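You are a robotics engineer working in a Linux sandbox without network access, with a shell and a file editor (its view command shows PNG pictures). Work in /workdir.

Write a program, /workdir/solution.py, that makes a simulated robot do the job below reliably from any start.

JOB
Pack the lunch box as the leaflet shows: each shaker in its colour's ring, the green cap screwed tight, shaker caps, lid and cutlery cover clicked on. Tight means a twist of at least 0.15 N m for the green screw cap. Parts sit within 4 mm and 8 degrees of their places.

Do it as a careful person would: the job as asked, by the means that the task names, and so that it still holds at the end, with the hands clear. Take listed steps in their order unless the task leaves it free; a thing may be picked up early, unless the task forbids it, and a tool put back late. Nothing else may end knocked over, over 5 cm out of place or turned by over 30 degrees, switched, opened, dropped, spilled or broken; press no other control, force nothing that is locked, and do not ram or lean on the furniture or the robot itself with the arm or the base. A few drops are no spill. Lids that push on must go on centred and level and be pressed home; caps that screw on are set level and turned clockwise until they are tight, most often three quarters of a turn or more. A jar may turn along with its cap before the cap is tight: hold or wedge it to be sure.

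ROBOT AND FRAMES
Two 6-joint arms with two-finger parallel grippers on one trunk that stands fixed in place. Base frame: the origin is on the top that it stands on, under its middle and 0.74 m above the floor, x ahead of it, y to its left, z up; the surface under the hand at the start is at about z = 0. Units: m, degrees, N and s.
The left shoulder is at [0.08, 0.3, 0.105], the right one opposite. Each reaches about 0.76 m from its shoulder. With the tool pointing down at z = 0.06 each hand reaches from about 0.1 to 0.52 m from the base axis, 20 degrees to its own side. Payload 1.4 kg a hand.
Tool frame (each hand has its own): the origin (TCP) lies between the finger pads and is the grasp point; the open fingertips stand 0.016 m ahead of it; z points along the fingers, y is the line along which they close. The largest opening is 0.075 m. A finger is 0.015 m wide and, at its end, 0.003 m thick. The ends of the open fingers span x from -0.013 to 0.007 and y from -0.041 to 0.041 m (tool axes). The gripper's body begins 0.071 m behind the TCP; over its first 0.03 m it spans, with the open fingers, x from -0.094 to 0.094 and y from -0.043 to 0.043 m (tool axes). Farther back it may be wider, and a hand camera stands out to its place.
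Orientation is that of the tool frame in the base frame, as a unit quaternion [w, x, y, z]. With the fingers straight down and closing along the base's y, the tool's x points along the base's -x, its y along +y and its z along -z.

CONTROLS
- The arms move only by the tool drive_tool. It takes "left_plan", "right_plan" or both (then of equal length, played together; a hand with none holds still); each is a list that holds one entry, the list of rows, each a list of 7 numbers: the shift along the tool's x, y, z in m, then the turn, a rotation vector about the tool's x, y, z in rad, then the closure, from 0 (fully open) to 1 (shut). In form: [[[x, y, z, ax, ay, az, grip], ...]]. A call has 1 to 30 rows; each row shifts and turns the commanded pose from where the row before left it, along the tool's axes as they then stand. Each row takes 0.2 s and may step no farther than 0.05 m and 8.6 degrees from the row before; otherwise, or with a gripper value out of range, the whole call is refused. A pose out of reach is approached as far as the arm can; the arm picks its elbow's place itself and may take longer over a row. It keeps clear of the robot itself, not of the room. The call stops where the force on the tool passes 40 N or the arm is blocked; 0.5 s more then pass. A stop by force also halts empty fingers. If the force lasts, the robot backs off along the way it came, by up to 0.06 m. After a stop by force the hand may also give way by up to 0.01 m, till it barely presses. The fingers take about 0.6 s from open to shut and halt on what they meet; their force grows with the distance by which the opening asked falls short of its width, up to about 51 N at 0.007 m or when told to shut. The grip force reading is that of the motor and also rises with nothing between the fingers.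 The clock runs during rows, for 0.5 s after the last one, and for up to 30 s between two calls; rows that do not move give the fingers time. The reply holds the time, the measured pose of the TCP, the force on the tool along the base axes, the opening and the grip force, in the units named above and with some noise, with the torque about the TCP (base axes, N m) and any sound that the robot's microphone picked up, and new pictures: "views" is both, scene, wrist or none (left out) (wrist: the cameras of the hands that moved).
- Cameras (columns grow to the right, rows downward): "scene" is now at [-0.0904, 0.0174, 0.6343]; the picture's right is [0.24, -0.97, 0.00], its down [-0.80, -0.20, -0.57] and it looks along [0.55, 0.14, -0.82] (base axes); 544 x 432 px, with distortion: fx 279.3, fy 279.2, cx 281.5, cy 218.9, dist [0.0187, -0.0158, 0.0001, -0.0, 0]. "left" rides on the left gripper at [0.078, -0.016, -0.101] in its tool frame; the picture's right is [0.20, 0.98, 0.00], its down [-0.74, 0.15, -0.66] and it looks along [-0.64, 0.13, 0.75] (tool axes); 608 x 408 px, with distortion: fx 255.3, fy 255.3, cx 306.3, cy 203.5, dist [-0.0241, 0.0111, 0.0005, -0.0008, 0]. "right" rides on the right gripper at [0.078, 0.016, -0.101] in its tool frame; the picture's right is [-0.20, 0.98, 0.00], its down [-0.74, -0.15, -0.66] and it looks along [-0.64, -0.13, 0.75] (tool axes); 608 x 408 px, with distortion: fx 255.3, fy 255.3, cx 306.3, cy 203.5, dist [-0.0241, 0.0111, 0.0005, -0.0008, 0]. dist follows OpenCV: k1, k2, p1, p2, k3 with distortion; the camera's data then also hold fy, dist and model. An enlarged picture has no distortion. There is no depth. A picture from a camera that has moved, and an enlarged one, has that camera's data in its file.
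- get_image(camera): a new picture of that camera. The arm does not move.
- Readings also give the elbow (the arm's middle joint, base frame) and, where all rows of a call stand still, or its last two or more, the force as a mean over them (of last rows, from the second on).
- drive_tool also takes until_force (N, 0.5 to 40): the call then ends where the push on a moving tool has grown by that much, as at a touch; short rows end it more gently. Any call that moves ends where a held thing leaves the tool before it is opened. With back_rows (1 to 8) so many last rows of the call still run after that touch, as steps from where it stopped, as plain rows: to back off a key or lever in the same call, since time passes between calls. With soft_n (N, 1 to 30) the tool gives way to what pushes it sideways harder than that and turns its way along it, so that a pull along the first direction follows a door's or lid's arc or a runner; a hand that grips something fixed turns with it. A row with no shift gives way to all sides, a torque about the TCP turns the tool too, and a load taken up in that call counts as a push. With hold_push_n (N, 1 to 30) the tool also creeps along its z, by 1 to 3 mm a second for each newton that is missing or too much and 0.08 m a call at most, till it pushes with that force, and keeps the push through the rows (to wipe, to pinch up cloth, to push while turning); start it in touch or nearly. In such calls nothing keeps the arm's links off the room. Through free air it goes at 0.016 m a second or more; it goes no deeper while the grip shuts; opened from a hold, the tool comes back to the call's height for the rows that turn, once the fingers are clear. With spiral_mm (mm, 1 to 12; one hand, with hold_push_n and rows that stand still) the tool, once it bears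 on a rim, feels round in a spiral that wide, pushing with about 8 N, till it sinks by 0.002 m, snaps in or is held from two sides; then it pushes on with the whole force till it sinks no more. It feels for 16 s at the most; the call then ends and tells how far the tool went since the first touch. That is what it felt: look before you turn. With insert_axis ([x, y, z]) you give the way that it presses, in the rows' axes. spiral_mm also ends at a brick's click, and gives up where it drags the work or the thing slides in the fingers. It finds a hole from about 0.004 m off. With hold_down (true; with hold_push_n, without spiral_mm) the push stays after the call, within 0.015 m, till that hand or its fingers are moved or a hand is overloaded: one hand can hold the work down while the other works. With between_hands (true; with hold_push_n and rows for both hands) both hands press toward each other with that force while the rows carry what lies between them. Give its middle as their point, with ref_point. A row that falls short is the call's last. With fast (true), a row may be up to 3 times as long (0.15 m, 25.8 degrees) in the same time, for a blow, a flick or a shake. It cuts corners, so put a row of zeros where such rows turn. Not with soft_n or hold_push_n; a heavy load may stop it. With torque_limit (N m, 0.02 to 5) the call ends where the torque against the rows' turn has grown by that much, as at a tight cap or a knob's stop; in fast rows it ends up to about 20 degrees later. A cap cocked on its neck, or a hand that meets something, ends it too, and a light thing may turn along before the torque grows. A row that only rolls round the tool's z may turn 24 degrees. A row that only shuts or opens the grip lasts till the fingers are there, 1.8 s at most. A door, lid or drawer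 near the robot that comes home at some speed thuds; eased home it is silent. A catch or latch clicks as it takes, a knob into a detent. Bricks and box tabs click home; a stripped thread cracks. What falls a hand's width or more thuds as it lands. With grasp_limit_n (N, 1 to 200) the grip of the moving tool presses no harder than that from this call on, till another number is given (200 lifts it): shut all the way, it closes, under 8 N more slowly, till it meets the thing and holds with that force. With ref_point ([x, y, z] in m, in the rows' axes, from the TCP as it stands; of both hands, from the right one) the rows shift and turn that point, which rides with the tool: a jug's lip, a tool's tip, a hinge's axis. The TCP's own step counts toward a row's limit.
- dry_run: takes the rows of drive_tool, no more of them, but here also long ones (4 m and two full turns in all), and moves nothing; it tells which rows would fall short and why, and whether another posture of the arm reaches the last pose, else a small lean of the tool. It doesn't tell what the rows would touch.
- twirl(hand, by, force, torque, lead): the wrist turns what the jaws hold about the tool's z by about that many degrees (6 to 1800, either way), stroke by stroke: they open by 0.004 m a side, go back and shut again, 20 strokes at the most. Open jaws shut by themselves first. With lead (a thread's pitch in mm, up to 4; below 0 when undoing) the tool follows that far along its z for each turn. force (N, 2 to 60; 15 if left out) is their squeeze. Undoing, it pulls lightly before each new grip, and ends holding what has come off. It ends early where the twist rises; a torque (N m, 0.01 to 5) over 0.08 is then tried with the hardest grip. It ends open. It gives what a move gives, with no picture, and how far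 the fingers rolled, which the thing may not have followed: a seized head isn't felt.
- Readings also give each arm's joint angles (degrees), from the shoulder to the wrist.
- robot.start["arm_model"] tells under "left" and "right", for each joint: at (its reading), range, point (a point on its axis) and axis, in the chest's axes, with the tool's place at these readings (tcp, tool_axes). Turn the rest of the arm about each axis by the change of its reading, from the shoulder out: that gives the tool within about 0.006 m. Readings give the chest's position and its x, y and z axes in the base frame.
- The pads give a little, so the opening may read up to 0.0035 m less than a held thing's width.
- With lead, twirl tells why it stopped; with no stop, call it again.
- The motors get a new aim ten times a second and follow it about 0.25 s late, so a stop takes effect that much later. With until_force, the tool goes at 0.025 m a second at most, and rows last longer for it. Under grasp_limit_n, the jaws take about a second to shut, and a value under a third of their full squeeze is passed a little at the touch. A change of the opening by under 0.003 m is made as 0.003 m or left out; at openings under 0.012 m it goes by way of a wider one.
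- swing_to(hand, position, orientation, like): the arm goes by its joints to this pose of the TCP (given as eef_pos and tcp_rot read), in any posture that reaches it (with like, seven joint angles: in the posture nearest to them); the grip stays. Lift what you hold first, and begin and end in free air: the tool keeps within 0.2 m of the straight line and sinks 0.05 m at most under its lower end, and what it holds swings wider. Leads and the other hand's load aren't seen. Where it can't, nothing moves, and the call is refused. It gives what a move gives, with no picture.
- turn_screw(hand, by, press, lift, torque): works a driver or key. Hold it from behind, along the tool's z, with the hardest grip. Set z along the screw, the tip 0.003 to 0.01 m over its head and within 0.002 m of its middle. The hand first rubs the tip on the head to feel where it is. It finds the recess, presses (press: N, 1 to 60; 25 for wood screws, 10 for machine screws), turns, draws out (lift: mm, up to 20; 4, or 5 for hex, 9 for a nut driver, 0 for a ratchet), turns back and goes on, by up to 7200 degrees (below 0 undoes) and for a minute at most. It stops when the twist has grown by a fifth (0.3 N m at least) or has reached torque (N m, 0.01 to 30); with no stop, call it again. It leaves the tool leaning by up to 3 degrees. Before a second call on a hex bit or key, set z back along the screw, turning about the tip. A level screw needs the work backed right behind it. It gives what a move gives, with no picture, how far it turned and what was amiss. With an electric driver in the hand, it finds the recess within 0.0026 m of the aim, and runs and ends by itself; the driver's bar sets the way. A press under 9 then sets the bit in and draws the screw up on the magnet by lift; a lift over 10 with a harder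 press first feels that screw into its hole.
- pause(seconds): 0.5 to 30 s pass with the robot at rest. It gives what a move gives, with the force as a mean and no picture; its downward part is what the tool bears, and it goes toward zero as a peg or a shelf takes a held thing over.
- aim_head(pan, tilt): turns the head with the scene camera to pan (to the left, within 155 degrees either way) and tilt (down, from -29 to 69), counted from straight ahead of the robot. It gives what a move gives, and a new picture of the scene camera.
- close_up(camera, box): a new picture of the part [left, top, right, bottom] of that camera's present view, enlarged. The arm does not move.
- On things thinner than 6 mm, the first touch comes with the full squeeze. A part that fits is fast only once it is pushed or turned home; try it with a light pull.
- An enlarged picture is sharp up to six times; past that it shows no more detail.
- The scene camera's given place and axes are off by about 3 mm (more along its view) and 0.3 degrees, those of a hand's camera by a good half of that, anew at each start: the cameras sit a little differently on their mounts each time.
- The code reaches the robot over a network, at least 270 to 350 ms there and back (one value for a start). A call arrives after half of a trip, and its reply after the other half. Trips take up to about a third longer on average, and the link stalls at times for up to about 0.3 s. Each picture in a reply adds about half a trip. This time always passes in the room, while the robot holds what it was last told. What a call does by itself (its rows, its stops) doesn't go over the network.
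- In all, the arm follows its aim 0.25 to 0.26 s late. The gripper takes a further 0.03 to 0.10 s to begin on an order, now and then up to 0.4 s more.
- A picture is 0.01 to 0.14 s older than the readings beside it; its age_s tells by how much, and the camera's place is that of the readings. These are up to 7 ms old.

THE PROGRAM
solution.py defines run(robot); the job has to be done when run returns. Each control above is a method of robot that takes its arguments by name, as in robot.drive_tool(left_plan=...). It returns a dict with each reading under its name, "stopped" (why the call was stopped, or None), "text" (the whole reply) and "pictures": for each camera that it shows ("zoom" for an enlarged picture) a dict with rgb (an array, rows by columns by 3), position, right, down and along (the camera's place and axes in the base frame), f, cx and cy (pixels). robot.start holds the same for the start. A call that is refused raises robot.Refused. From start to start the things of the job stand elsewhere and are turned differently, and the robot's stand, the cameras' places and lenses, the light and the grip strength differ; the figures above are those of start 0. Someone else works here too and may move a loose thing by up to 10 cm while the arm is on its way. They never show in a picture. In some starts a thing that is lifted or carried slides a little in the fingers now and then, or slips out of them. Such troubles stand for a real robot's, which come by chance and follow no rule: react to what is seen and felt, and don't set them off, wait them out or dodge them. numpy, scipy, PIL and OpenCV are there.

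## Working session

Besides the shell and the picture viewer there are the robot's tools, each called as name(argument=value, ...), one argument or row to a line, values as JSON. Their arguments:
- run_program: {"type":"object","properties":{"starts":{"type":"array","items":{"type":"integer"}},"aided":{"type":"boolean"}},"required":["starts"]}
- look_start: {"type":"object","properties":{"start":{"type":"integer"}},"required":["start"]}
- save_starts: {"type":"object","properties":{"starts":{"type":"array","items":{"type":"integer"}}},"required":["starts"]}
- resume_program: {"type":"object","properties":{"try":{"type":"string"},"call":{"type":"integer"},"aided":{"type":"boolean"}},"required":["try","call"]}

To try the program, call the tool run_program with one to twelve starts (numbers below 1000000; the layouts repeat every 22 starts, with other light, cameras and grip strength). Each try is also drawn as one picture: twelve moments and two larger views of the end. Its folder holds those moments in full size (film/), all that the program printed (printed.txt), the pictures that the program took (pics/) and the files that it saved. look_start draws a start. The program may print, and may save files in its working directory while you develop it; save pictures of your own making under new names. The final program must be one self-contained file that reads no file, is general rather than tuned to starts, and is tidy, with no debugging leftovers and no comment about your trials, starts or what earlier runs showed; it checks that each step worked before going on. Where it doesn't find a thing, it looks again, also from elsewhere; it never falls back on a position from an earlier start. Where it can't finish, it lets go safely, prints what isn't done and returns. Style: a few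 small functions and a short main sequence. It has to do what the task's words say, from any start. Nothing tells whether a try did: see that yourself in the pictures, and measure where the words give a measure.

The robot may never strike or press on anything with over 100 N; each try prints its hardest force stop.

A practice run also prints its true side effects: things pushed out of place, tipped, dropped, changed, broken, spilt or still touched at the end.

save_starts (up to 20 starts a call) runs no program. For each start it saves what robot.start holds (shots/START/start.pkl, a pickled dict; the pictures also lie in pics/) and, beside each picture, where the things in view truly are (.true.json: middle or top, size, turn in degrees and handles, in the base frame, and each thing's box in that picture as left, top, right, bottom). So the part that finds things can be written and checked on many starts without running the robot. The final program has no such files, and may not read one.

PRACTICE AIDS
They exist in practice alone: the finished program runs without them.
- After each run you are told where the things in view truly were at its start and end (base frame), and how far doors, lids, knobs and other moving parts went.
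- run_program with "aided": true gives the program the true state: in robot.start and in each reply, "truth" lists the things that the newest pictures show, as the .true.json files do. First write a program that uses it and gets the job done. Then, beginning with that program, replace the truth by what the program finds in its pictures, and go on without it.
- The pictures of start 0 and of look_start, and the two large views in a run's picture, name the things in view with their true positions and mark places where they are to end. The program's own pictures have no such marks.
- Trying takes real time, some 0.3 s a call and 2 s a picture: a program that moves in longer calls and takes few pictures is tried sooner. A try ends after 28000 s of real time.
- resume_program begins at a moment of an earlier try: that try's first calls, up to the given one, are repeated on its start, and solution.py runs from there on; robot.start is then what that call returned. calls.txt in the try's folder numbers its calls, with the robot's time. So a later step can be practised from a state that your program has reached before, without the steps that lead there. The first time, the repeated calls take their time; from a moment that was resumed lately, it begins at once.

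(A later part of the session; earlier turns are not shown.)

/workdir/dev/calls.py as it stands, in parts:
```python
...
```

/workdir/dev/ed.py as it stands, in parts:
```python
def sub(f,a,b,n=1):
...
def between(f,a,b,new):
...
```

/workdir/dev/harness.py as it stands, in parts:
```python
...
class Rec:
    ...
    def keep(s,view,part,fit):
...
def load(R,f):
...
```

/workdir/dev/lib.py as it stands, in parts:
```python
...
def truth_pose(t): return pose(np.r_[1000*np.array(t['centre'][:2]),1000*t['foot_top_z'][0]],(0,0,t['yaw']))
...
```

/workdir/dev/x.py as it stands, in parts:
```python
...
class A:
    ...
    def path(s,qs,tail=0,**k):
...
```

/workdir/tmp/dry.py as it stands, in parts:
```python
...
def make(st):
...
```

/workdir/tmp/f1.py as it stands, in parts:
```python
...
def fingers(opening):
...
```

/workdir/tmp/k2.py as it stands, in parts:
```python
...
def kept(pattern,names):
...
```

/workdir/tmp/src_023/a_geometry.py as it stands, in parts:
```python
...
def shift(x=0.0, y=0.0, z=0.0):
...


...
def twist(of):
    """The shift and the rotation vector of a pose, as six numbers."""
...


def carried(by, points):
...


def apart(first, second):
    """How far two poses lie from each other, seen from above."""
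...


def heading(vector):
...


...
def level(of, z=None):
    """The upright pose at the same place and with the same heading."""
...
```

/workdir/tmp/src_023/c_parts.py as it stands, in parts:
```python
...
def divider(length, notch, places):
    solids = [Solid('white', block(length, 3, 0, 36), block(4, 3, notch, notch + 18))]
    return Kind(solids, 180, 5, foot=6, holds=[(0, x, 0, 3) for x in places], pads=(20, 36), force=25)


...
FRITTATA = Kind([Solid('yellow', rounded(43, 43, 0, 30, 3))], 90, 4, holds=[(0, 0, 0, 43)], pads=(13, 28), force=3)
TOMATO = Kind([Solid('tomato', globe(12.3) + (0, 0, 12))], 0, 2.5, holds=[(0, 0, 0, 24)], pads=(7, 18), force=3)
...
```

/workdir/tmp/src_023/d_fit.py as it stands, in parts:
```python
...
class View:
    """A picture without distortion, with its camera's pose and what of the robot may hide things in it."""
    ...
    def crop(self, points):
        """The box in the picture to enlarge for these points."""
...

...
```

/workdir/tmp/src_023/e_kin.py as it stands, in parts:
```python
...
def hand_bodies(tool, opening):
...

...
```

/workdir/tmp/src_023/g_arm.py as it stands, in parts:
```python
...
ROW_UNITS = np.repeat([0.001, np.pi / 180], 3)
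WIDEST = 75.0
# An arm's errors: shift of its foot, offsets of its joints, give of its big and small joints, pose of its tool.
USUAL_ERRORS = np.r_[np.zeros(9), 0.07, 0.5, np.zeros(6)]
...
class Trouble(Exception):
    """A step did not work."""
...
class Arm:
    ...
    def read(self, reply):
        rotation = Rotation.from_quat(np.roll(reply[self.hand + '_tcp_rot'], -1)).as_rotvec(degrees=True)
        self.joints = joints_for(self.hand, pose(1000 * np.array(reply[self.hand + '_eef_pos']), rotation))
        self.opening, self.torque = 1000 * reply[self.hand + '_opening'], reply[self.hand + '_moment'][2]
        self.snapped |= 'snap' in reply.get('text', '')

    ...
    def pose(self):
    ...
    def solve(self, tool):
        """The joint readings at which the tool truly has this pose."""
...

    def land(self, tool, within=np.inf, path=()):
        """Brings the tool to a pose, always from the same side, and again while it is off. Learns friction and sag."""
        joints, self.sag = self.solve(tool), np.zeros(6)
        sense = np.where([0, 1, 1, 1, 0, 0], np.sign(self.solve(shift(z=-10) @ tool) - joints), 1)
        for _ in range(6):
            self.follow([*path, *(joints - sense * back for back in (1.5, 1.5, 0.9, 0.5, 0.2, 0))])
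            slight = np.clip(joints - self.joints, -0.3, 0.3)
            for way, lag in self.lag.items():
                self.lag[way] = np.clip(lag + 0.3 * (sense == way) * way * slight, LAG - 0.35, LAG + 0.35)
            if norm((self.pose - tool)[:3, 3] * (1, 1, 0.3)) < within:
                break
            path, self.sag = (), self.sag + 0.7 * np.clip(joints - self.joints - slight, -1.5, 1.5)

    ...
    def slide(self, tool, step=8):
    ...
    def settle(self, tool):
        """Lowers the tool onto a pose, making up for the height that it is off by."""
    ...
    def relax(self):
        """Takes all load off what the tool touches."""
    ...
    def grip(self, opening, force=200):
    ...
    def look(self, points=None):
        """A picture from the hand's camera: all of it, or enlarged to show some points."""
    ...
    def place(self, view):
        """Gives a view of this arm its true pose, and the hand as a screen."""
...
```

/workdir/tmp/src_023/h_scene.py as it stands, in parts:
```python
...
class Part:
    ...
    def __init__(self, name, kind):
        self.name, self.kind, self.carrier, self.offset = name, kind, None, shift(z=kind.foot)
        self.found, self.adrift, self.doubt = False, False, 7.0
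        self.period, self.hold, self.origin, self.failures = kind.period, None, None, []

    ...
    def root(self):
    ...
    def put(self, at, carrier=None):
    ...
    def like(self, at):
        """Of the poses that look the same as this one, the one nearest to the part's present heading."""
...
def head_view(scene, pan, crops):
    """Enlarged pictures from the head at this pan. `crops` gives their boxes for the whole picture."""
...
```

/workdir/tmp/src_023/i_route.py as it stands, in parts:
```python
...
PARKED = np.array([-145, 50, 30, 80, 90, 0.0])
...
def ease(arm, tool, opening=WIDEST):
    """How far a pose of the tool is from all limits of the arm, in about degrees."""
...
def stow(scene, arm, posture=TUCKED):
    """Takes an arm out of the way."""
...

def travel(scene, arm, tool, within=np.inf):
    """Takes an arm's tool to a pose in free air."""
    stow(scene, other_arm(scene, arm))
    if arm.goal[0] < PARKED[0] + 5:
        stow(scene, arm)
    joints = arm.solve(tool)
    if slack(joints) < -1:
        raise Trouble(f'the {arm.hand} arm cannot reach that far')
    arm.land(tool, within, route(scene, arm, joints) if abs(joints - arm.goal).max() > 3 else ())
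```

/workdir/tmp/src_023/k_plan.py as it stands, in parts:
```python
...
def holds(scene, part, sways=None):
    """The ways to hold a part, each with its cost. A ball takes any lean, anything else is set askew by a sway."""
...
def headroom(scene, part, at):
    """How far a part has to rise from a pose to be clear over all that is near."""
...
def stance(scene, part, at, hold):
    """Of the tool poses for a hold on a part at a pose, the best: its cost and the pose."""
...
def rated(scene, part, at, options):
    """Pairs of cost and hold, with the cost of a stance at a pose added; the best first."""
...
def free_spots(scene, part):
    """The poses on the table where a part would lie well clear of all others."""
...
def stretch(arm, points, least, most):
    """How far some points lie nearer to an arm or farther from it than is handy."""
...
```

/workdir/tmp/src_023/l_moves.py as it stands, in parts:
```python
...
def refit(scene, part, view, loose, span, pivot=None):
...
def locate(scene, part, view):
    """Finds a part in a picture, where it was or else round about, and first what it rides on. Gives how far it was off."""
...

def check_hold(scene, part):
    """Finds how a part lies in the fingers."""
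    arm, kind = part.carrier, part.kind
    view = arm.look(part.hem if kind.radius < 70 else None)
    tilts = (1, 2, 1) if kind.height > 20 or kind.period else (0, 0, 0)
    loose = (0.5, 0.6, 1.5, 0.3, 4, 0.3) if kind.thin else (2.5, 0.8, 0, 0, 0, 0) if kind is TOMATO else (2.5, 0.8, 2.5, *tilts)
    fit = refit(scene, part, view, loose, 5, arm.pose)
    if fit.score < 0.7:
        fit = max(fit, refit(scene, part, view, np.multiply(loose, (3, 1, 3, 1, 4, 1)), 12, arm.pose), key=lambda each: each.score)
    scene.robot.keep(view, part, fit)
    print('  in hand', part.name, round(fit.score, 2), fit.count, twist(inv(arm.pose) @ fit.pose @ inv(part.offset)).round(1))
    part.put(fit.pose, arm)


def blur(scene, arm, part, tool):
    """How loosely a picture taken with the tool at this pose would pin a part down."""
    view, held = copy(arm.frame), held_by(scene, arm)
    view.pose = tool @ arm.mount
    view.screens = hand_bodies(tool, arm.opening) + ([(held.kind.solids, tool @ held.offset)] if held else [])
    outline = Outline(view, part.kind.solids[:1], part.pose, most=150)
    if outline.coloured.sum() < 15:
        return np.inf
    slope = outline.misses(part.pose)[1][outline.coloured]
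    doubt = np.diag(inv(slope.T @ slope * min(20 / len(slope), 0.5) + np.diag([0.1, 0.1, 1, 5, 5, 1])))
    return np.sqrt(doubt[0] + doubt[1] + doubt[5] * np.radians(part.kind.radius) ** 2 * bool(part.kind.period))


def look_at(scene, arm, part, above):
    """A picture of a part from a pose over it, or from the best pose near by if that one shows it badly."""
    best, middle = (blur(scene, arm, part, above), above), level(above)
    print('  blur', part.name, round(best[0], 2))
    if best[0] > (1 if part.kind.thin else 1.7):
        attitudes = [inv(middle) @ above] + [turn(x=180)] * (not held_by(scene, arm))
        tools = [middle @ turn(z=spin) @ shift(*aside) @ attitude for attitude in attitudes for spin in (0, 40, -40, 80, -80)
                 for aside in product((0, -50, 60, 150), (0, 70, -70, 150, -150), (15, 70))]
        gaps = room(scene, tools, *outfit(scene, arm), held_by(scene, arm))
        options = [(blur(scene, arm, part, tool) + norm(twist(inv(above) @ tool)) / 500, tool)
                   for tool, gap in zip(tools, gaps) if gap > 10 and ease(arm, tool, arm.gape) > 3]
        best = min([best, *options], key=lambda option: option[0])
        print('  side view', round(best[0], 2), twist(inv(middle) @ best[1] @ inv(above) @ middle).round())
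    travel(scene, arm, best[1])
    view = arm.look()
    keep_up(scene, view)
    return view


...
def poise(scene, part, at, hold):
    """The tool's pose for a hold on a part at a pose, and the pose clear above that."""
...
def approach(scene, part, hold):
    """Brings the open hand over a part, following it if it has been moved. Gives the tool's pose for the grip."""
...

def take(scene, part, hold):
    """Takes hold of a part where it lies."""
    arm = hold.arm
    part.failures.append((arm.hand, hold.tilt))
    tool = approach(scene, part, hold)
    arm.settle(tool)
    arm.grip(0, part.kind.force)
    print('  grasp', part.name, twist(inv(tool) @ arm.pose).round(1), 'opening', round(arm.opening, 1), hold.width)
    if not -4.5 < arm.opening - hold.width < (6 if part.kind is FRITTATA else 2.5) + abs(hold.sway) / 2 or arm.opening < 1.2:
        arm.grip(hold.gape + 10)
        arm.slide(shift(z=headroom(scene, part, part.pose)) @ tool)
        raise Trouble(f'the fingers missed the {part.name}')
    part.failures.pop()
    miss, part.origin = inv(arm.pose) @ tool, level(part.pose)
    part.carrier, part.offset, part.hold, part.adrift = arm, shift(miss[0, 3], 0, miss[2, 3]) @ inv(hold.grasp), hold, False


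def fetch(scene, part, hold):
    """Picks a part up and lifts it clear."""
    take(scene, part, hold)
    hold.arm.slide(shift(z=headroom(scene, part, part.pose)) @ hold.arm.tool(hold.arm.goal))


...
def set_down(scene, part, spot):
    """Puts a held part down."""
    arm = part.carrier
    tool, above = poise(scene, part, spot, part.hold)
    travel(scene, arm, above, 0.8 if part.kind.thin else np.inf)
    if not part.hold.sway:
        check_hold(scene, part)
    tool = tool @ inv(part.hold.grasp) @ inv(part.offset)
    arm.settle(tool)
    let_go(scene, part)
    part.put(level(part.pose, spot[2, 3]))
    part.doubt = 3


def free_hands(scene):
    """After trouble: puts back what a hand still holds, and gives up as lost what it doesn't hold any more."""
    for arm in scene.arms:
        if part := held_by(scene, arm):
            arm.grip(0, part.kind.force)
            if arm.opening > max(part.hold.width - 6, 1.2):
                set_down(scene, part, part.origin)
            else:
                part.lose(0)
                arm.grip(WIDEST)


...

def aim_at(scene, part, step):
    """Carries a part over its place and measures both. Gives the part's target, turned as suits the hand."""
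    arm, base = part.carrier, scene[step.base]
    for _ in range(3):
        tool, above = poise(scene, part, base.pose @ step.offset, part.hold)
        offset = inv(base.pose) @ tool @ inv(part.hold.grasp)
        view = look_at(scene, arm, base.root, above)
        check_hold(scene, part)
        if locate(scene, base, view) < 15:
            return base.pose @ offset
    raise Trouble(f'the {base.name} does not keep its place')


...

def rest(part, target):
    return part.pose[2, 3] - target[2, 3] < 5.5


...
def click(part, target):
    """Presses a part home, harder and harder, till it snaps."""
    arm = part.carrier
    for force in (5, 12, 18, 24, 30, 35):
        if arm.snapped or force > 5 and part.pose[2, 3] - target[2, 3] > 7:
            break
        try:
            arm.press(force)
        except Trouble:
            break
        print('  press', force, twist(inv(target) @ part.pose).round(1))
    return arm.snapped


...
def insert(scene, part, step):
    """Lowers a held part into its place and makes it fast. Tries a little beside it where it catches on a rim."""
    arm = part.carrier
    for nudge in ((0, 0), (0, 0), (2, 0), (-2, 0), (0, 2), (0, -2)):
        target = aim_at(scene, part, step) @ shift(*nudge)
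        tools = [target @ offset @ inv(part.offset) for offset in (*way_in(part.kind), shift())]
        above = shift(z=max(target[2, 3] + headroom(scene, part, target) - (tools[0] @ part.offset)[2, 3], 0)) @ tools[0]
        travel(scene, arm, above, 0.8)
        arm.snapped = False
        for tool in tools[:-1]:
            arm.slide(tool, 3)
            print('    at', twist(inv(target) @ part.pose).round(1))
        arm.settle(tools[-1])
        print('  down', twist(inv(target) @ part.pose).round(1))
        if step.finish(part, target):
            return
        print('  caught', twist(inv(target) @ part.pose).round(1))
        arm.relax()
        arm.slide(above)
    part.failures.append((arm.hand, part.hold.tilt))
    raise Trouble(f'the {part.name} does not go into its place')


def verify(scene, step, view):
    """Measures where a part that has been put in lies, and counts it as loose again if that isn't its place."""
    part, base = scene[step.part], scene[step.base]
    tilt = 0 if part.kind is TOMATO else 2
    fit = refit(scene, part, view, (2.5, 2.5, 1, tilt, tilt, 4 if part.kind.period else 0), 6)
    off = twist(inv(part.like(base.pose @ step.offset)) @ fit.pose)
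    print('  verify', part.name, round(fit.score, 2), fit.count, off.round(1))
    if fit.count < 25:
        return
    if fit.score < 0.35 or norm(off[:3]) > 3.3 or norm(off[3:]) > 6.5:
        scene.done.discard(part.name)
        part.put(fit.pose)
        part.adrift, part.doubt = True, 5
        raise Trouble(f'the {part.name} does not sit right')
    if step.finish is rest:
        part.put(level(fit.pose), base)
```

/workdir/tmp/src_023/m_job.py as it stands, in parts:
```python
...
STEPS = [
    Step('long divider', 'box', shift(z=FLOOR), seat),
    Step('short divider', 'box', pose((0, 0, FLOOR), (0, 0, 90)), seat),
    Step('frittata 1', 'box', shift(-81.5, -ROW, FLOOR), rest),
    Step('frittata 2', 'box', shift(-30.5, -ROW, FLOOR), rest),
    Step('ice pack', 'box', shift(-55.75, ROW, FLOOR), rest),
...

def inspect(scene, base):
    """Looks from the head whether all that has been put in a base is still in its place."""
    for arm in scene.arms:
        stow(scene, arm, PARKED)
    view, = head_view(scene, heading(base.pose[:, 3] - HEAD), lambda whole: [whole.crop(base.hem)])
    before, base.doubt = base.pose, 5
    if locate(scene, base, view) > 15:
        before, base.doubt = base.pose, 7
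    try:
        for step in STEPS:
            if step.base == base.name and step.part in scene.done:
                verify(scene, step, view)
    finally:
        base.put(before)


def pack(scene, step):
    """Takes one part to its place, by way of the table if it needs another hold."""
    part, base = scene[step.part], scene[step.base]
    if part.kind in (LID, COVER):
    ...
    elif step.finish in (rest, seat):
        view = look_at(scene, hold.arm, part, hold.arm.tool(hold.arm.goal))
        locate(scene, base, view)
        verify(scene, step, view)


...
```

```bash
cd /workdir; ls runs/023_start60/fits | grep white_cap | tr '\n' ' '; python3 dev/mont.py 3 0.45 $(ls runs/023_start60/fits/*white_cap* | sed -n '3,6p'); python3 - <<'E'
import pickle,numpy as np,glob
for f in sorted(glob.glob('runs/02[013]*/log.pkl')+glob.glob('runs/01[89]*/log.pkl')):
    L=pickle.load(open(f,'rb')); out=[]
    if not L or len(L[0])!=4: continue
    for i,(n,name,k,r) in enumerate(L):
        if 'snap' in r.get('text',''):
            h='left' if 'left_plan' in k else 'right'
            out.append('w%.0f %.0f>%.0f'%(1000*r[h+'_opening'],L[i-1][3].get(h+'_contact_force',[0]*3)[2],r[h+'_contact_force'][2]))
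    if out: print(f[5:16],' | '.join(out))
E
```

```text
169_5_white_cap.jpg 195_2_white_cap.jpg 227_2_white_cap.jpg 243_6_white_cap.jpg 253_4_white_cap.jpg 267_8_white_cap.jpg 315_8_white_cap.jpg 326_6_white_cap.jpg 339_2_white_cap.jpg 350_9_white_cap.jpg 362_4_white_cap.jpg 375_1_white_cap.jpg 389_4_white_cap.jpg 399_1_white_cap.jpg 414_5_white_cap.jpg 424_1_white_cap.jpg 439_6_white_cap.jpg 439_8_white_cap.jpg 464_0_white_cap.jpg 464_9_white_cap.jpg 466_1_white_cap.jpg 473_2_white_cap.jpg 473_3_white_cap.jpg 485_6_white_cap.jpg 485_7_white_cap.jpg 497_0_white_cap.jpg 509_3_white_cap.jpg 509_4_white_cap.jpg 019_start0/ w22 18>22 | w22 14>18 | w55 18>24
019_start1/ w23 19>20 | w55 17>23
019_start18 w22 24>28
019_start7/ w22 15>20 | w23 18>22 | w56 21>26 | w49 16>21
020_start2/ w22 13>20 | w22 9>15 | w56 12>20
020_start3/ w22 17>20 | w22 10>14
021_start22 w22 20>25 | w22 22>28 | w56 13>20
021_start27 w22 12>18 | w22 21>24 | w56 15>20 | w49 16>23
021_start38 w22 9>16 | w22 8>16
023_start25 w23 19>23 | w22 12>21 | w55 12>20 | w11 13>20
023_start44 w22 9>15 | w22 22>26 | w56 12>19 | w49 6>12
023_start46 w22 18>25 | w22 27>30
023_start48 w22 6>12 | w22 7>15 | w55 27>30 | w11 12>17
023_start60 w22 25>28 | w22 16>19 | w55 20>23 | w49 19>23
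```

View /workdir/tmp/a.png

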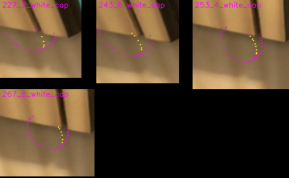

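```bash
cd /workdir; cd runs/023_start60/fits; python3 /workdir/dev/mont.py 3 0.6 466_1_white_cap.jpg 473_2_white_cap.jpg 473_3_white_cap.jpg; ls -la /workdir/tmp/a.png; cd /workdir; python3 dev/mont.py 3 0.6 runs/023_start60/fits/{466_1,473_2,473_3}_white_cap.jpg; python3 dev/calls.py 023_start60 left 467 483 'white shaker cap' 'salt shaker'
```

```text
-rw-r--r-- 1 agent agent 475999 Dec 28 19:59 /workdir/tmp/a.png
467 drive 4 [-45.1 422.4  30.4] [-132.4    2.1  128.2   62.    88.7    1.6] [-0.4, -0.4, 0.5] 0.0 40.6 237 450 26 y111 t0|-45 422 6 y89 t0
468 drive 4 [-45.2 422.5  23.9] [-132.4    2.7  129.2   60.2   88.7    1.5] [-1.2, -0.3, 1.8] -0.01 40.6 237 450 26 y111 t0|-45 422 6 y89 t0
469 drive 2 [-45.6 422.1  23.8] [-132.5    2.7  129.2   60.1   88.8    1.5] [0.0, 0.0, 4.1] -0.01 22.1 237 450 26 y111 t0|-46 421 6 y90 t0
470 drive 4 [-46.8 424.1  54.4] [-132.3   -0.3  124.5   67.5   88.9    1.7] [-0.1, 0.3, -1.6] -0.02 22.1 237 450 26 y111 t0|-49 423 36 y90 t0
471 drive 17 [235.7 450.7  90. ] [-52.6   7.8 107.7  74.6  82.2  35.8] [0.3, 0.8, 1.6] -0.02 22.1 237 450 26 y111 t0|234 453 76 y45 t1
474 drive 6 [234.7 455.5  75.4] [-53.3   9.1 109.5  71.5  82.3  35.1] [-0.4, 0.6, 1.3] -0.02 22.1 237 450 26 y111 t0|234 458 62 y45 t1
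475 drive 9 [236.9 450.6  65.7] [-53.   10.  111.3  69.6  81.1  35.3] [1.0, 3.5, 14.8] -0.04 22.1 238 448 26 y111 t7|236 451 53 y45 t1
476 drive 1 [239.4 444.3  64.4] [-52.9  10.  112.3  69.3  79.3  35.7] [1.0, -0.1, 9.4] -0.04 22.1 238 446 27 y110 t16|239 444 52 y45 t3
477 drive 5 [237.6 449.4  59.3] [-53.   10.2 112.6  68.   80.8  35.6] [-0.3, 2.3, 15.6] 0.02 22.1 237 450 25 y111 t0|237 449 47 y45 t1
478 drive 2 [237.4 449.   59.1] [-53.   10.2 112.7  68.   80.8  35.6] [0.1, 2.1, 17.4] 0.02 22.1 237 449 25 y111 t1|237 449 47 y45 t1
479 drive 2 [237.6 448.8  59.1] [-52.9  10.2 112.7  68.   80.7  35.6] [0.0, 3.0, 17.9] -0.03 22.1 237 449 25 y111 t1|237 449 47 y45 t1
480 drive 2 [237.1 448.5  58.5] [-53.   10.3 112.8  67.9  80.8  35.6] [0.3, 3.5, 21.1] -0.02 22.1 237 449 25 y112 t1|237 448 46 y45 t1
481 drive 2 [236.6 447.6  61.2] [-53.2  10.  112.6  68.6  80.4  35.7] [0.5, 1.7, 5.2] 0.01 22.1 237 449 25 y112 t1|236 449 47 y45 t1
482 drive 3 [233.5 454.4  74.2] [-53.4   9.1 109.9  71.3  82.3  35. ] [1.1, -1.4, -1.0] 0.03 22.1 237 449 26 y112 t0|233 456 60 y44 t1
483 drive 6 [235.3 447.8  89.8] [-52.4   7.2 108.4  74.4  82.1  36.3] [-0.4, 0.1, 0.6] -0.01 22.1 237 449 26 y112 t0|234 451 76 y45 t1
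```

View /workdir/tmp/a.png

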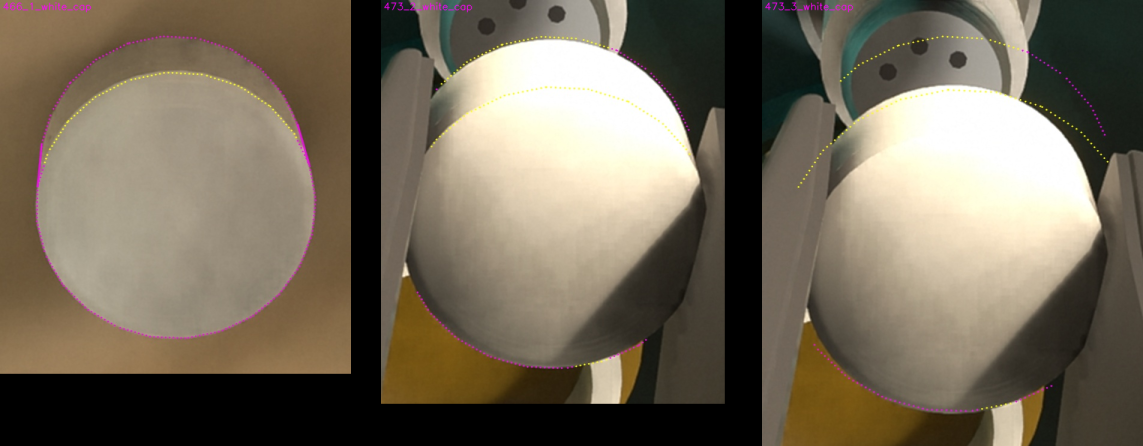

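```bash
cd /workdir; cat dev/sv.py | head -20; cat > tmp/dv.py <<'E'
import sys; sys.path.insert(0,'/workdir/dev')
from sv import *
def V(k):
    v=View.__new__(View); v.__dict__=dict(k['view']); v.smooth=cv2.GaussianBlur(np.float32(v.rgb),(0,0),.7); v.screens=hand_bodies(k['tool'],v.opening); return v
def truth(k):
    t=k['truth'][k['name']][0]; b=truth_pose(k['truth']['lunch box'][0]); L=t['size'][0]*1000
    c=carried(k['parts']['box']@inv(b),1000*np.array(t['centre'])); return c,np.degrees(np.arcsin((1000*np.diff(t['foot_top_z'])[0]-36)/L))
for d,name,ref in [('023_start57','long divider',238),('023_start48','long divider',222),('023_start60','long divider',129),('023_start25','short divider',133),('021_start24','short divider',None)]:
    K=[k for k in pickle.load(open('runs/'+d+'/kept.pkl','rb')) if k['name']==name and name in k['truth'] and 'lunch box' in k['truth']]
    r=next(k for k in K if ref in(None,k['n'])); kind=THINGS[name]; c,p=truth(r)
    oth=lambda k:[(THINGS[n].solids,at) for n,at in k['parts'].items() if n!=name]
    g=level(r['guess'],c[2]-18); f=Fit([V(r)],kind.solids,g,(0,1,0,.3,0,.5),4,oth(r),r['tool']); off=inv(r['tool'])@f.pose
    print(d,'ref',r['n'],round(f.score,2),twist(inv(g)@f.pose).round(2),'true pitch %.1f'%p)
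    for k in K:
        v=V(k); out=''
        for lo,span in(((.5,.05,5,.05,5,.03),5),((1,.05,8,.05,12,.03),14)):
            f=Fit([v],kind.solids,k['tool']@off,lo,span,oth(k),k['tool']); c,p=truth(k)
            out+=' | sc %.2f dz %.1f pitch %.1f dbt %s'%(f.score,carried(f.pose,[0,0,18])[2]-c[2],twist(inv(level(f.pose))@f.pose)[4],f.doubt[[2,4]].round(1))
        print('  ',k['n'],'true pitch %.1f z %.0f'%(p,c[2]),out)
E
python3 tmp/dv.py
```

```text
"""Offline surveys: recorded head tiles and the truth at that time."""
import sys; sys.path.insert(0,'/workdir/dev')
from lib import *
import lib
TRUE={'box':'lunch box','lid':'lunch box lid','cover':'cutlery cover','frittata':'frittata square','tomato':'orange tomato','pot':'dressing pot','green cap':'green screw cap','white cap':'white shaker cap','black cap':'black shaker cap','spoon':'travel spoon','fork':'travel fork'}
def surveys():
    out=[]
    for d in sorted(glob.glob('/workdir/runs/0*')):
        P=sorted(glob.glob(d+'/pics/*zoom.png'))
        if len(P)<12: continue
        if os.path.exists(d+'/truth.json'): out.append((d,P[:-1],json.load(open(d+'/truth.json'))))
        elif os.path.exists(d+'/log.pkl') and int(d.split('/')[-1][:3])>=12 and int(os.path.basename(P[11])[:3])<30:
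            T={}
            for n,name,k,r in pickle.load(open(d+'/log.pkl','rb'))[:27]:
                for t in r.get('truth') or []: T[(t['name'],tuple(np.round(np.array(t['centre'])*100)))]=t
            if T: out.append((d,P[:12],list(T.values())))
    return out
def tiles(P): return [View(load_pic(f)) for f in P]
def true_poses(T,name):
    n=name.rstrip(' 123'); return [truth_pose(t) for t in T if t['name']==TRUE.get(n,n)]
023_start57 ref 238 0.95 [ 0.    0.81 -0.    0.08  0.    0.07] true pitch 0.5
   108 true pitch 1.0 z 55  | sc 0.98 dz 5.2 pitch -4.2 dbt [1.3 1.7] | sc 0.98 dz 3.6 pitch -2.4 dbt [1.7 1.9]
   127 true pitch 6.8 z 71  | sc 0.98 dz 3.5 pitch -0.1 dbt [1.4 1.5] | sc 0.98 dz 1.9 pitch 1.7 dbt [1.5 1.6]
   144 true pitch 11.1 z 75  | sc 0.98 dz 4.1 pitch 7.2 dbt [1.2 1.2] | sc 0.97 dz 2.6 pitch 8.7 dbt [1.3 1.3]
   161 true pitch 17.8 z 83  | sc 0.80 dz 4.1 pitch 10.5 dbt [0.8 1.2] | sc 0.96 dz -0.5 pitch 16.6 dbt [0.9 0.9]
   179 true pitch 9.5 z 84  | sc 0.97 dz 3.2 pitch 6.3 dbt [0.9 1. ] | sc 0.97 dz 2.7 pitch 6.8 dbt [0.9 1. ]
   196 true pitch 1.3 z 83  | sc 0.97 dz 2.6 pitch -1.9 dbt [1.  1.1] | sc 0.97 dz 2.2 pitch -1.4 dbt [1.1 1.2]
   219 true pitch 7.1 z 80  | sc 0.97 dz -2.3 pitch -7.7 dbt [1.1 1.3] | sc 0.97 dz -2.6 pitch -7.3 dbt [1.2 1.5]
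   238 true pitch 0.5 z 85  | sc 0.95 dz 0.5 pitch -0.6 dbt [1.1 1.4] | sc 0.95 dz -0.0 pitch -0.0 dbt [1.4 1.7]
   259 true pitch 7.3 z 86  | sc 0.95 dz -1.3 pitch -8.7 dbt [1.4 1.6] | sc 0.95 dz -1.3 pitch -8.9 dbt [1.6 1.9]
   276 true pitch 14.5 z 87  | sc 0.95 dz -4.0 pitch -12.9 dbt [1.6 1.8] | sc 0.95 dz -2.4 pitch -14.7 dbt [1.7 1.9]
   293 true pitch 16.7 z 86  | sc 0.96 dz -0.8 pitch -13.9 dbt [1.5 1.7] | sc 0.96 dz 1.0 pitch -16.0 dbt [1.6 1.9]
   310 true pitch 16.7 z 85  | sc 0.96 dz -2.2 pitch -15.8 dbt [1.6 1.8] | sc 0.95 dz -0.3 pitch -17.8 dbt [1.7 2. ]
   329 true pitch 16.4 z 86  | sc 0.96 dz -0.1 pitch -12.6 dbt [1.5 1.7] | sc 0.96 dz 1.5 pitch -14.4 dbt [1.6 1.8]
   353 true pitch 17.5 z 83  | sc 0.99 dz -8.5 pitch -16.9 dbt [1.5 1.7] | sc 0.98 dz -7.1 pitch -18.6 dbt [1.7 1.9]
   371 true pitch 0.5 z 73  | sc 0.89 dz 4.2 pitch -5.8 dbt [1.3 1.4] | sc 0.89 dz 2.5 pitch -3.9 dbt [1.3 1.4]
   389 true pitch 8.7 z 73  | sc 0.83 dz 6.2 pitch 1.7 dbt [1.4 1.5] | sc 0.91 dz 3.1 pitch 5.0 dbt [1.1 1. ]
   406 true pitch 16.2 z 74  | sc 0.24 dz 17.0 pitch -14.7 dbt [1.8 3. ] | sc 0.92 dz -0.1 pitch 14.4 dbt [0.8 0.6]
   423 true pitch 24.8 z 76  | sc 0.09 dz 11.8 pitch -22.5 dbt [1.4 2.3] | sc 0.17 dz 15.6 pitch -9.3 dbt [2.1 3.4]
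   441 true pitch 32.9 z 85  | sc 0.06 dz 6.1 pitch -24.7 dbt [2.7 3. ] | sc 0.06 dz -1.0 pitch -31.0 dbt [3.3 4.2]
   458 true pitch 35.4 z 87  | sc 0.05 dz 3.2 pitch -25.4 dbt [1.7 2.6] | sc 0.05 dz -2.8 pitch -26.7 dbt [3.1 4. ]
   481 true pitch 39.1 z 82  | sc 0.09 dz -1.8 pitch -29.1 dbt [2.  2.7] | sc 0.15 dz -0.0 pitch -34.6 dbt [2.8 3.4]
023_start48 ref 222 0.98 [ 0.    0.63  0.01  0.43 -0.    0.1 ] true pitch 0.0
   93 true pitch 1.0 z 66  | sc 0.98 dz 1.4 pitch 0.9 dbt [1.4 1.5] | sc 0.98 dz 2.2 pitch -0.1 dbt [1.5 1.6]
   111 true pitch 10.0 z 66  | sc 0.98 dz 0.8 pitch 10.2 dbt [1.2 1.2] | sc 0.98 dz 0.7 pitch 10.2 dbt [1.3 1.3]
   129 true pitch 16.2 z 67  | sc 0.98 dz 1.9 pitch 15.9 dbt [1. 1.] | sc 0.98 dz 1.2 pitch 16.6 dbt [0.9 0.9]
   147 true pitch 21.7 z 68  | sc 0.97 dz 1.2 pitch 21.8 dbt [0.8 0.7] | sc 0.96 dz 1.0 pitch 22.1 dbt [0.8 0.7]
   166 true pitch 25.7 z 70  | sc 0.96 dz -1.2 pitch 27.6 dbt [0.7 0.6] | sc 0.95 dz -1.4 pitch 27.8 dbt [0.7 0.6]
   184 true pitch 27.2 z 72  | sc 0.95 dz -1.0 pitch 31.5 dbt [0.7 0.6] | sc 0.95 dz -1.5 pitch 31.9 dbt [0.7 0.6]
   203 true pitch 12.9 z 61  | sc 0.94 dz 0.6 pitch 13.2 dbt [1.1 1.1] | sc 0.93 dz 0.1 pitch 13.8 dbt [1.1 1.1]
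   222 true pitch 0.0 z 68  | sc 0.98 dz -0.0 pitch 0.2 dbt [1.1 1.1] | sc 0.98 dz 0.0 pitch 0.1 dbt [1.2 1.1]
023_start60 ref 129 0.99 [-0.    0.74  0.   -0.3  -0.    0.02] true pitch -0.0
   129 true pitch -0.0 z 68  | sc 1.00 dz 0.9 pitch -0.9 dbt [1.2 1.4] | sc 1.00 dz 0.9 pitch -0.9 dbt [1.2 1.4]
   147 true pitch 8.7 z 71  | sc 1.00 dz -0.0 pitch 7.0 dbt [1.1 1.2] | sc 1.00 dz -0.7 pitch 7.8 dbt [1.1 1.2]
023_start25 ref 133 0.98 [ 0.    0.08  0.    0.45 -0.    0.21] true pitch 0.4
   133 true pitch 0.4 z 68  | sc 0.98 dz -0.0 pitch -0.1 dbt [0.5 0.7] | sc 0.97 dz 0.0 pitch -0.3 dbt [0.6 1. ]
   150 true pitch 16.7 z 79  | sc 0.84 dz 0.1 pitch 16.3 dbt [0.3 0.7] | sc 0.98 dz 0.0 pitch 16.8 dbt [0.4 0.5]
021_start24 ref 134 0.96 [ 0.    0.27  0.    0.32 -0.    0.74] true pitch 5.0
   134 true pitch 5.0 z 70  | sc 0.95 dz -0.1 pitch -0.2 dbt [0.6 0.8] | sc 0.95 dz -0.0 pitch -0.3 dbt [0.7 1.1]
   151 true pitch 15.9 z 81  | sc 0.95 dz 0.7 pitch 19.5 dbt [0.4 0.6] | sc 0.95 dz 0.7 pitch 19.6 dbt [0.5 0.8]
   168 true pitch 18.0 z 84  | sc 0.56 dz -0.1 pitch 13.6 dbt [0.5 1.3] | sc 0.94 dz -0.3 pitch 22.2 dbt [0.5 0.7]
   185 true pitch 17.2 z 83  | sc 0.82 dz 1.5 pitch 20.6 dbt [0.5 0.9] | sc 0.94 dz 1.3 pitch 21.1 dbt [0.5 0.7]
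   203 true pitch 18.5 z 83  | sc 0.50 dz 1.0 pitch 11.9 dbt [0.5 1. ] | sc 0.95 dz 1.2 pitch 23.2 dbt [0.5 0.7]
   220 true pitch 18.5 z 84  | sc 0.81 dz 2.0 pitch 18.5 dbt [0.5 1.1] | sc 0.94 dz 1.6 pitch 22.4 dbt [0.5 0.7]
   238 true pitch 35.6 z 96  | sc 0.08 dz -30.0 pitch -4.6 dbt [1.3 2. ] | sc 0.16 dz -69.1 pitch -51.9 dbt [1.6 1.8]
```

```bash
cd /workdir; cat dev/ed.py; python3 - <<'E'
import sys; sys.path.insert(0,'dev')
from ed import *
A,C,I,L,M='src/g_arm.py','src/c_parts.py','src/i_route.py','src/l_moves.py','src/m_job.py'
sub(C,"holds=[(0, x, 0, 3) for x in places], pads=(20, 36), force=25)","holds=[(0, x, 0, 3) for x in places], pads=(18, 36))")
sub(A,"WIDEST = 75.0\n","WIDEST, SINK = 75.0, (0, 0, -10)\n")
sub(A,"""        self.snapped |= 'snap'""","""        self.grasping = reply[self.hand + '_grasp_force'] > 1
        self.snapped |= 'snap'""")
sub(A,'''    def land(self, tool, within=np.inf, path=()):
        """Brings the tool to a pose, always from the same side, and again while it is off. Learns friction and sag."""
        joints, self.sag = self.solve(tool), np.zeros(6)
        sense = np.where([0, 1, 1, 1, 0, 0], np.sign(self.solve(shift(z=-10) @ tool) - joints), 1)
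''','''    def land(self, tool, within, path, onward):
        """Brings the tool to a pose, each joint the way that it will go on, and again while it is off. Learns friction."""
        joints, self.sag = self.solve(tool), np.zeros(6)
        sense = np.where(self.solve(shift(*onward) @ tool) - joints < -0.1, -1, 1)
''')
sub(I,"def travel(scene, arm, tool, within=np.inf):\n    \"\"\"Takes an arm's tool to a pose in free air.\"\"\"","def travel(scene, arm, tool, within=np.inf, onward=SINK):\n    \"\"\"Takes an arm's tool to a pose in free air, from which it is to go on in some direction.\"\"\"")
sub(I,"> 3 else ())","> 3 else (), onward)")
between(L,"def check_hold(","def blur(",'''def check_hold(scene, part):
    """Finds how a part lies in the fingers."""
    arm, kind = part.carrier, part.kind
    view = arm.look(part.hem if kind.radius < 70 else None)
    tilts = (1, 2, 1) if kind.height > 20 or kind.period else (0, 0, 0)
    loose = (2.5, 0.8, 0, 0, 0, 0) if kind is TOMATO else (2.5, 0.8, 2.5, *tilts)
    fit = refit(scene, part, view, loose, 5, arm.pose)
    if fit.score < 0.7:
        wide = refit(scene, part, view, np.multiply(loose, (3, 1, 3, 1, 4, 1)), 12, arm.pose)
        fit = wide if wide.score > max(fit.score + 0.2, 0.65) else fit
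    scene.robot.keep(view, part, fit)
    print('  in hand', part.name, round(fit.score, 2), fit.count, twist(inv(arm.pose) @ fit.pose @ inv(part.offset)).round(1))
    part.put(fit.pose, arm)


def sight_along(scene, part):
    """Finds the line of a held divider. Gives whether that is as it was; it seems to shift when the divider slides."""
    arm, before = part.carrier, part.pose
    stretch_seen = carried(inv(before) @ arm.pose, [(8, 0, 0), (45, 0, 0), (68, 0, 0), (8, 0, 35)])
    view = arm.look(carried(before, stretch_seen))
    fit = refit(scene, part, view, (0, 1, 0, 0.3, 0, 0.5), 4, arm.pose)
    aside = carried(inv(before) @ fit.pose, stretch_seen[1])[1] - stretch_seen[1, 1]
    scene.robot.keep(view, part, fit)
    print('  along', part.name, round(fit.score, 2), fit.count, round(aside, 2), twist(inv(before) @ fit.pose).round(1))
    part.put(fit.pose, arm)
    return fit.score > 0.6 and abs(aside) < 0.45


''')
sub(L,"def look_at(scene, arm, part, above):","def look_at(scene, arm, part, above, onward=SINK):")
sub(L,"    best, middle = (blur(scene, arm, part, above), above), level(above)\n","    best, middle = (blur(scene, arm, part, above) if ease(arm, above, arm.gape) > 0 else np.inf, above), level(above)\n")
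sub(L,"    travel(scene, arm, best[1])\n","    travel(scene, arm, best[1], onward=onward)\n")
between(L,"def take(scene","def fetch(",'''def clasp(part, hold):
    """Closes the fingers on a part, on a soft one only a little past its width. Gives whether they have it."""
    arm, kind = hold.arm, part.kind
    arm.grip(hold.width - 2.2 if kind.soft else 0, kind.force)
    spare = (6 if kind is FRITTATA else 2.5) + abs(hold.sway) / 2
    return arm.grasping and max(hold.width - 4.5, 1.2) < arm.opening < hold.width + spare


def attach(scene, part, hold, tool):
    """Counts a part as held, by fingers that were to close at the pose `tool`."""
    miss = inv(hold.arm.pose) @ tool
    part.carrier, part.offset, part.hold, part.adrift = hold.arm, shift(miss[0, 3], 0, miss[2, 3]) @ inv(hold.grasp), hold, False
    if part.kind.thin:
        sight_along(scene, part)


def take(scene, part, hold):
    """Takes hold of a part where it lies."""
    arm = hold.arm
    part.failures.append((arm.hand, hold.tilt))
    tool = approach(scene, part, hold)
    arm.settle(tool)
    caught = clasp(part, hold)
    print('  grasp', part.name, twist(inv(tool) @ arm.pose).round(1), 'opening', round(arm.opening, 1), hold.width, arm.robot.last[arm.hand + '_grasp_force'])
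    if not caught:
        arm.grip(hold.gape + 10)
        arm.slide(shift(z=headroom(scene, part, part.pose)) @ tool)
        raise Trouble(f'the fingers missed the {part.name}')
    part.failures.pop()
    part.origin = level(part.pose)
    attach(scene, part, hold, tool)


''')
sub(L,"    if not part.hold.sway:\n        check_hold","    if not part.hold.sway and not part.kind.thin:\n        check_hold")
sub(L,'''def free_hands(scene):''','''def regrip(scene, part):
    """Stands a divider that has slid in the fingers on the table, which sets it level, and takes it anew."""
    arm, hold = part.carrier, part.hold
    spots = sorted(free_spots(scene, part), key=lambda spot: stretch(arm, spot[:3, 3], 250, 370) + 0.1 * apart(spot, part.pose))
    if not spots:
        raise Trouble(f'there is no room to take the {part.name} anew')
    tool, above = poise(scene, part, min(spots[:40], key=lambda spot: stance(scene, part, spot, hold)[0]), hold)
    print('  regrip', twist(tool @ inv(hold.grasp)).round())
    part.put(shift(z=-35) @ part.pose, arm)
    arm.slide(shift(z=35) @ arm.tool(arm.goal))
    travel(scene, arm, shift(z=25) @ above)
    arm.slide(shift(z=-3) @ tool, 4)
    arm.relax()
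    arm.grip(13)
    arm.settle(tool)
    clasp(part, hold)
    attach(scene, part, hold, tool)
    arm.slide(above)


def free_hands(scene):''')
sub(L,'''            arm.grip(0, part.kind.force)
            if arm.opening > max(part.hold.width - 6, 1.2):
''','''            if clasp(part, part.hold) or arm.grasping and arm.opening > part.hold.width:
''')
between(L,"def aim_at(","def rest(",'''def slant(part, target):
    """The direction in which a part goes in at first."""
    return target[:3, :3] @ (5.5 * part.kind.thin, 0, -10)


def aim_at(scene, part, step):
    """Carries a part over its place and measures both. Gives the part's target, turned as suits the hand."""
    arm, base = part.carrier, scene[step.base]
    for _ in range(4):
        tool, above = poise(scene, part, base.pose @ step.offset, part.hold)
        offset = inv(base.pose) @ tool @ inv(part.hold.grasp)
        view = look_at(scene, arm, base.root, above, slant(part, base.pose @ offset))
        moved = locate(scene, base, view) > 15
        if not part.kind.thin:
            check_hold(scene, part)
        elif not sight_along(scene, part):
            regrip(scene, part)
            continue
        if not moved:
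            return base.pose @ offset
    raise Trouble(f'the {part.name} cannot be lined up with the {base.name}')


def way_in(kind):
    """The poses, from its target, that a part goes through. A divider dips one end in and draws the box along by it,
    which leaves room for the other end."""
    if not kind.thin:
        return [shift(z=6)]
    dip = np.degrees(6 / kind.radius)
    return [pose((x, 0, z), (0, share * dip, 0)) for x, z, share in ((-5, 48.4, 1), (7.6, 25.4, 1), (6, 16, 0.3), (2, 6, 0))]


''')
sub(L,"for force in (5, 12, 18, 24, 30, 35):","for force in (5, 12, 18, 24, 30, 35, 41):")
sub(L,"        travel(scene, arm, above, 0.8)\n        arm.snapped","        travel(scene, arm, above, 0.8, slant(part, target))\n        arm.snapped")
sub(L,'''        arm.slide(above)
    part.failures.append''','''        arm.slide(above)
        scene[step.base].root.doubt = 4
        if part.kind.thin:
            regrip(scene, part)
    part.failures.append''')
s=open(L).read(); s=s[:s.index("def verify(")]+'''def measure(scene, step, view):
    """Where a picture shows a part that has been put in, and whether that is off its place."""
    part, base = scene[step.part], scene[step.base]
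    tilt = 0 if part.kind is TOMATO else 2
    fit = refit(scene, part, view, (2.5, 2.5, 1, tilt, tilt, 4 if part.kind.period else 0), 6)
    off = twist(inv(part.like(base.pose @ step.offset)) @ fit.pose)
    print('  verify', part.name, round(fit.score, 2), fit.count, off.round(1))
    if fit.count < 25:
        return part.pose, False
    return fit.pose, fit.score < 0.35 or norm(off[:3]) > 3.3 or norm(off[3:]) > 6.5


def verify(scene, step):
    """Looks at a part with the hand that put it in, and counts it as loose again if it isn't in its place."""
    part, base = scene[step.part], scene[step.base]
    view = look_at(scene, part.hold.arm, part, base.pose @ part.lookout)
    locate(scene, base, view)
    at, amiss = measure(scene, step, view)
    if amiss:
        at, amiss = measure(scene, step, part.hold.arm.look(part.hem))
    if amiss:
        scene.done.discard(part.name)
        part.put(at)
        part.adrift, part.doubt = True, 5
        raise Trouble(f'the {part.name} does not sit right')
    if step.finish is rest:
        part.put(level(at), base)
'''; open(L,'w').write(s)
between(M,"def inspect(","def pack(",'''def inspect(scene, base):
    """Looks from the head whether what lies loose in a base is still in its place, and closer where it seems not to be."""
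    for arm in scene.arms:
        stow(scene, arm, PARKED)
    view, = head_view(scene, heading(base.pose[:, 3] - HEAD), lambda whole: [whole.crop(base.hem)])
    before, base.doubt = base.pose, 5
    moved = locate(scene, base, view) > 15
    doubtful = [step for step in STEPS if step.base == base.name and step.finish is rest and measure(scene, step, view)[1]]
    base.put(base.pose if moved else before)
    base.doubt = 7 if moved else 2
    for step in doubtful:
        verify(scene, step)


''')
sub(M,'''        view = look_at(scene, hold.arm, part, hold.arm.tool(hold.arm.goal))
        locate(scene, base, view)
        verify(scene, step, view)
''','''        part.lookout = inv(base.pose) @ hold.arm.tool(hold.arm.goal)
        verify(scene, step)
''')
sub('src/h_scene.py',"self.period, self.hold, self.origin, self.failures = kind.period, None, None, []","self.period, self.hold, self.origin, self.lookout, self.failures = kind.period, None, None, None, []")
E
cat > tmp/rg.py <<'E'
import sys; sys.path.insert(0,'/workdir/tmp')
from dry import *
for st in (0,1,2,3,4,5,6,7,9,12,13,14,16,18):
    scene=make(st); o=[]
    for n in('long divider','short divider'):
        p=scene[n]; t=time.time(); S=free_spots(scene,p); c,hold=rated(scene,p,level(p.pose),holds(scene,p))[0]
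        S=sorted(S,key=lambda s:stretch(hold.arm,s[:3,3],250,370)+.1*apart(s,scene['box'].pose))
        o.append((len(S),round(min([stance(scene,p,s,hold)[0] for s in S[:40]] or [999]),1),hold.tilt,round(time.time()-t,1)))
    print(st,o)
E
python3 tmp/rg.py
```

```text
def sub(f,a,b,n=1):
    s=open('/workdir/src/'+f).read(); assert s.count(a)>=1,(f,a); open('/workdir/src/'+f,'w').write(s.replace(a,b) if n==0 else s.replace(a,b,n))
def between(f,a,b,new):
    s=open('/workdir/src/'+f).read(); i=s.index(a); j=s.index(b,i) if b else len(s); open('/workdir/src/'+f,'w').write(s[:i]+new+s[j:])
0 [(178, np.float64(0.0), 0, 1.0), (570, np.float64(0.0), 0, 1.1)]
1 [(95, np.float64(0.0), 0, 1.2), (347, np.float64(0.0), 0, 1.3)]
2 [(161, np.float64(0.0), 0, 1.4), (401, np.float64(0.0), 0, 1.2)]
3 [(37, np.float64(0.0), 12, 0.9), (189, np.float64(0.0), 0, 1.0)]
4 [(133, np.float64(0.0), 0, 1.2), (445, np.float64(0.0), 0, 1.2)]
5 [(80, np.float64(0.0), 0, 1.3), (318, np.float64(0.0), 0, 1.2)]
6 [(173, np.float64(0.0), 0, 1.0), (416, np.float64(0.0), 0, 1.2)]
7 [(79, np.float64(0.0), 12, 1.1), (247, np.float64(0.0), 0, 1.2)]
9 [(149, np.float64(0.0), 0, 1.3), (407, np.float64(0.0), 0, 1.1)]
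12 [(70, np.float64(0.0), 0, 1.1), (227, np.float64(0.0), 0, 1.1)]
13 [(149, np.float64(0.0), 0, 1.1), (384, np.float64(0.0), 0, 1.4)]
14 [(54, np.float64(0.0), 0, 1.1), (211, np.float64(0.0), 0, 1.1)]
16 [(23, np.float64(0.0), 0, 0.8), (55, np.float64(0.0), 0, 1.0)]
18 [(187, np.float64(0.0), 0, 1.2), (517, np.float64(0.0), 0, 1.3)]Traceback (most recent call last):
  File "<stdin>", line 4, in <module>
  File "/workdir/dev/ed.py", line 2, in sub
    s=open('/workdir/src/'+f).read(); assert s.count(a)>=1,(f,a); open('/workdir/src/'+f,'w').write(s.replace(a,b) if n==0 else s.replace(a,b,n))
      ~~~~^^^^^^^^^^^^^^^^^^^
FileNotFoundError: [Errno 2] No such file or directory: '/workdir/src/src/c_parts.py'
```

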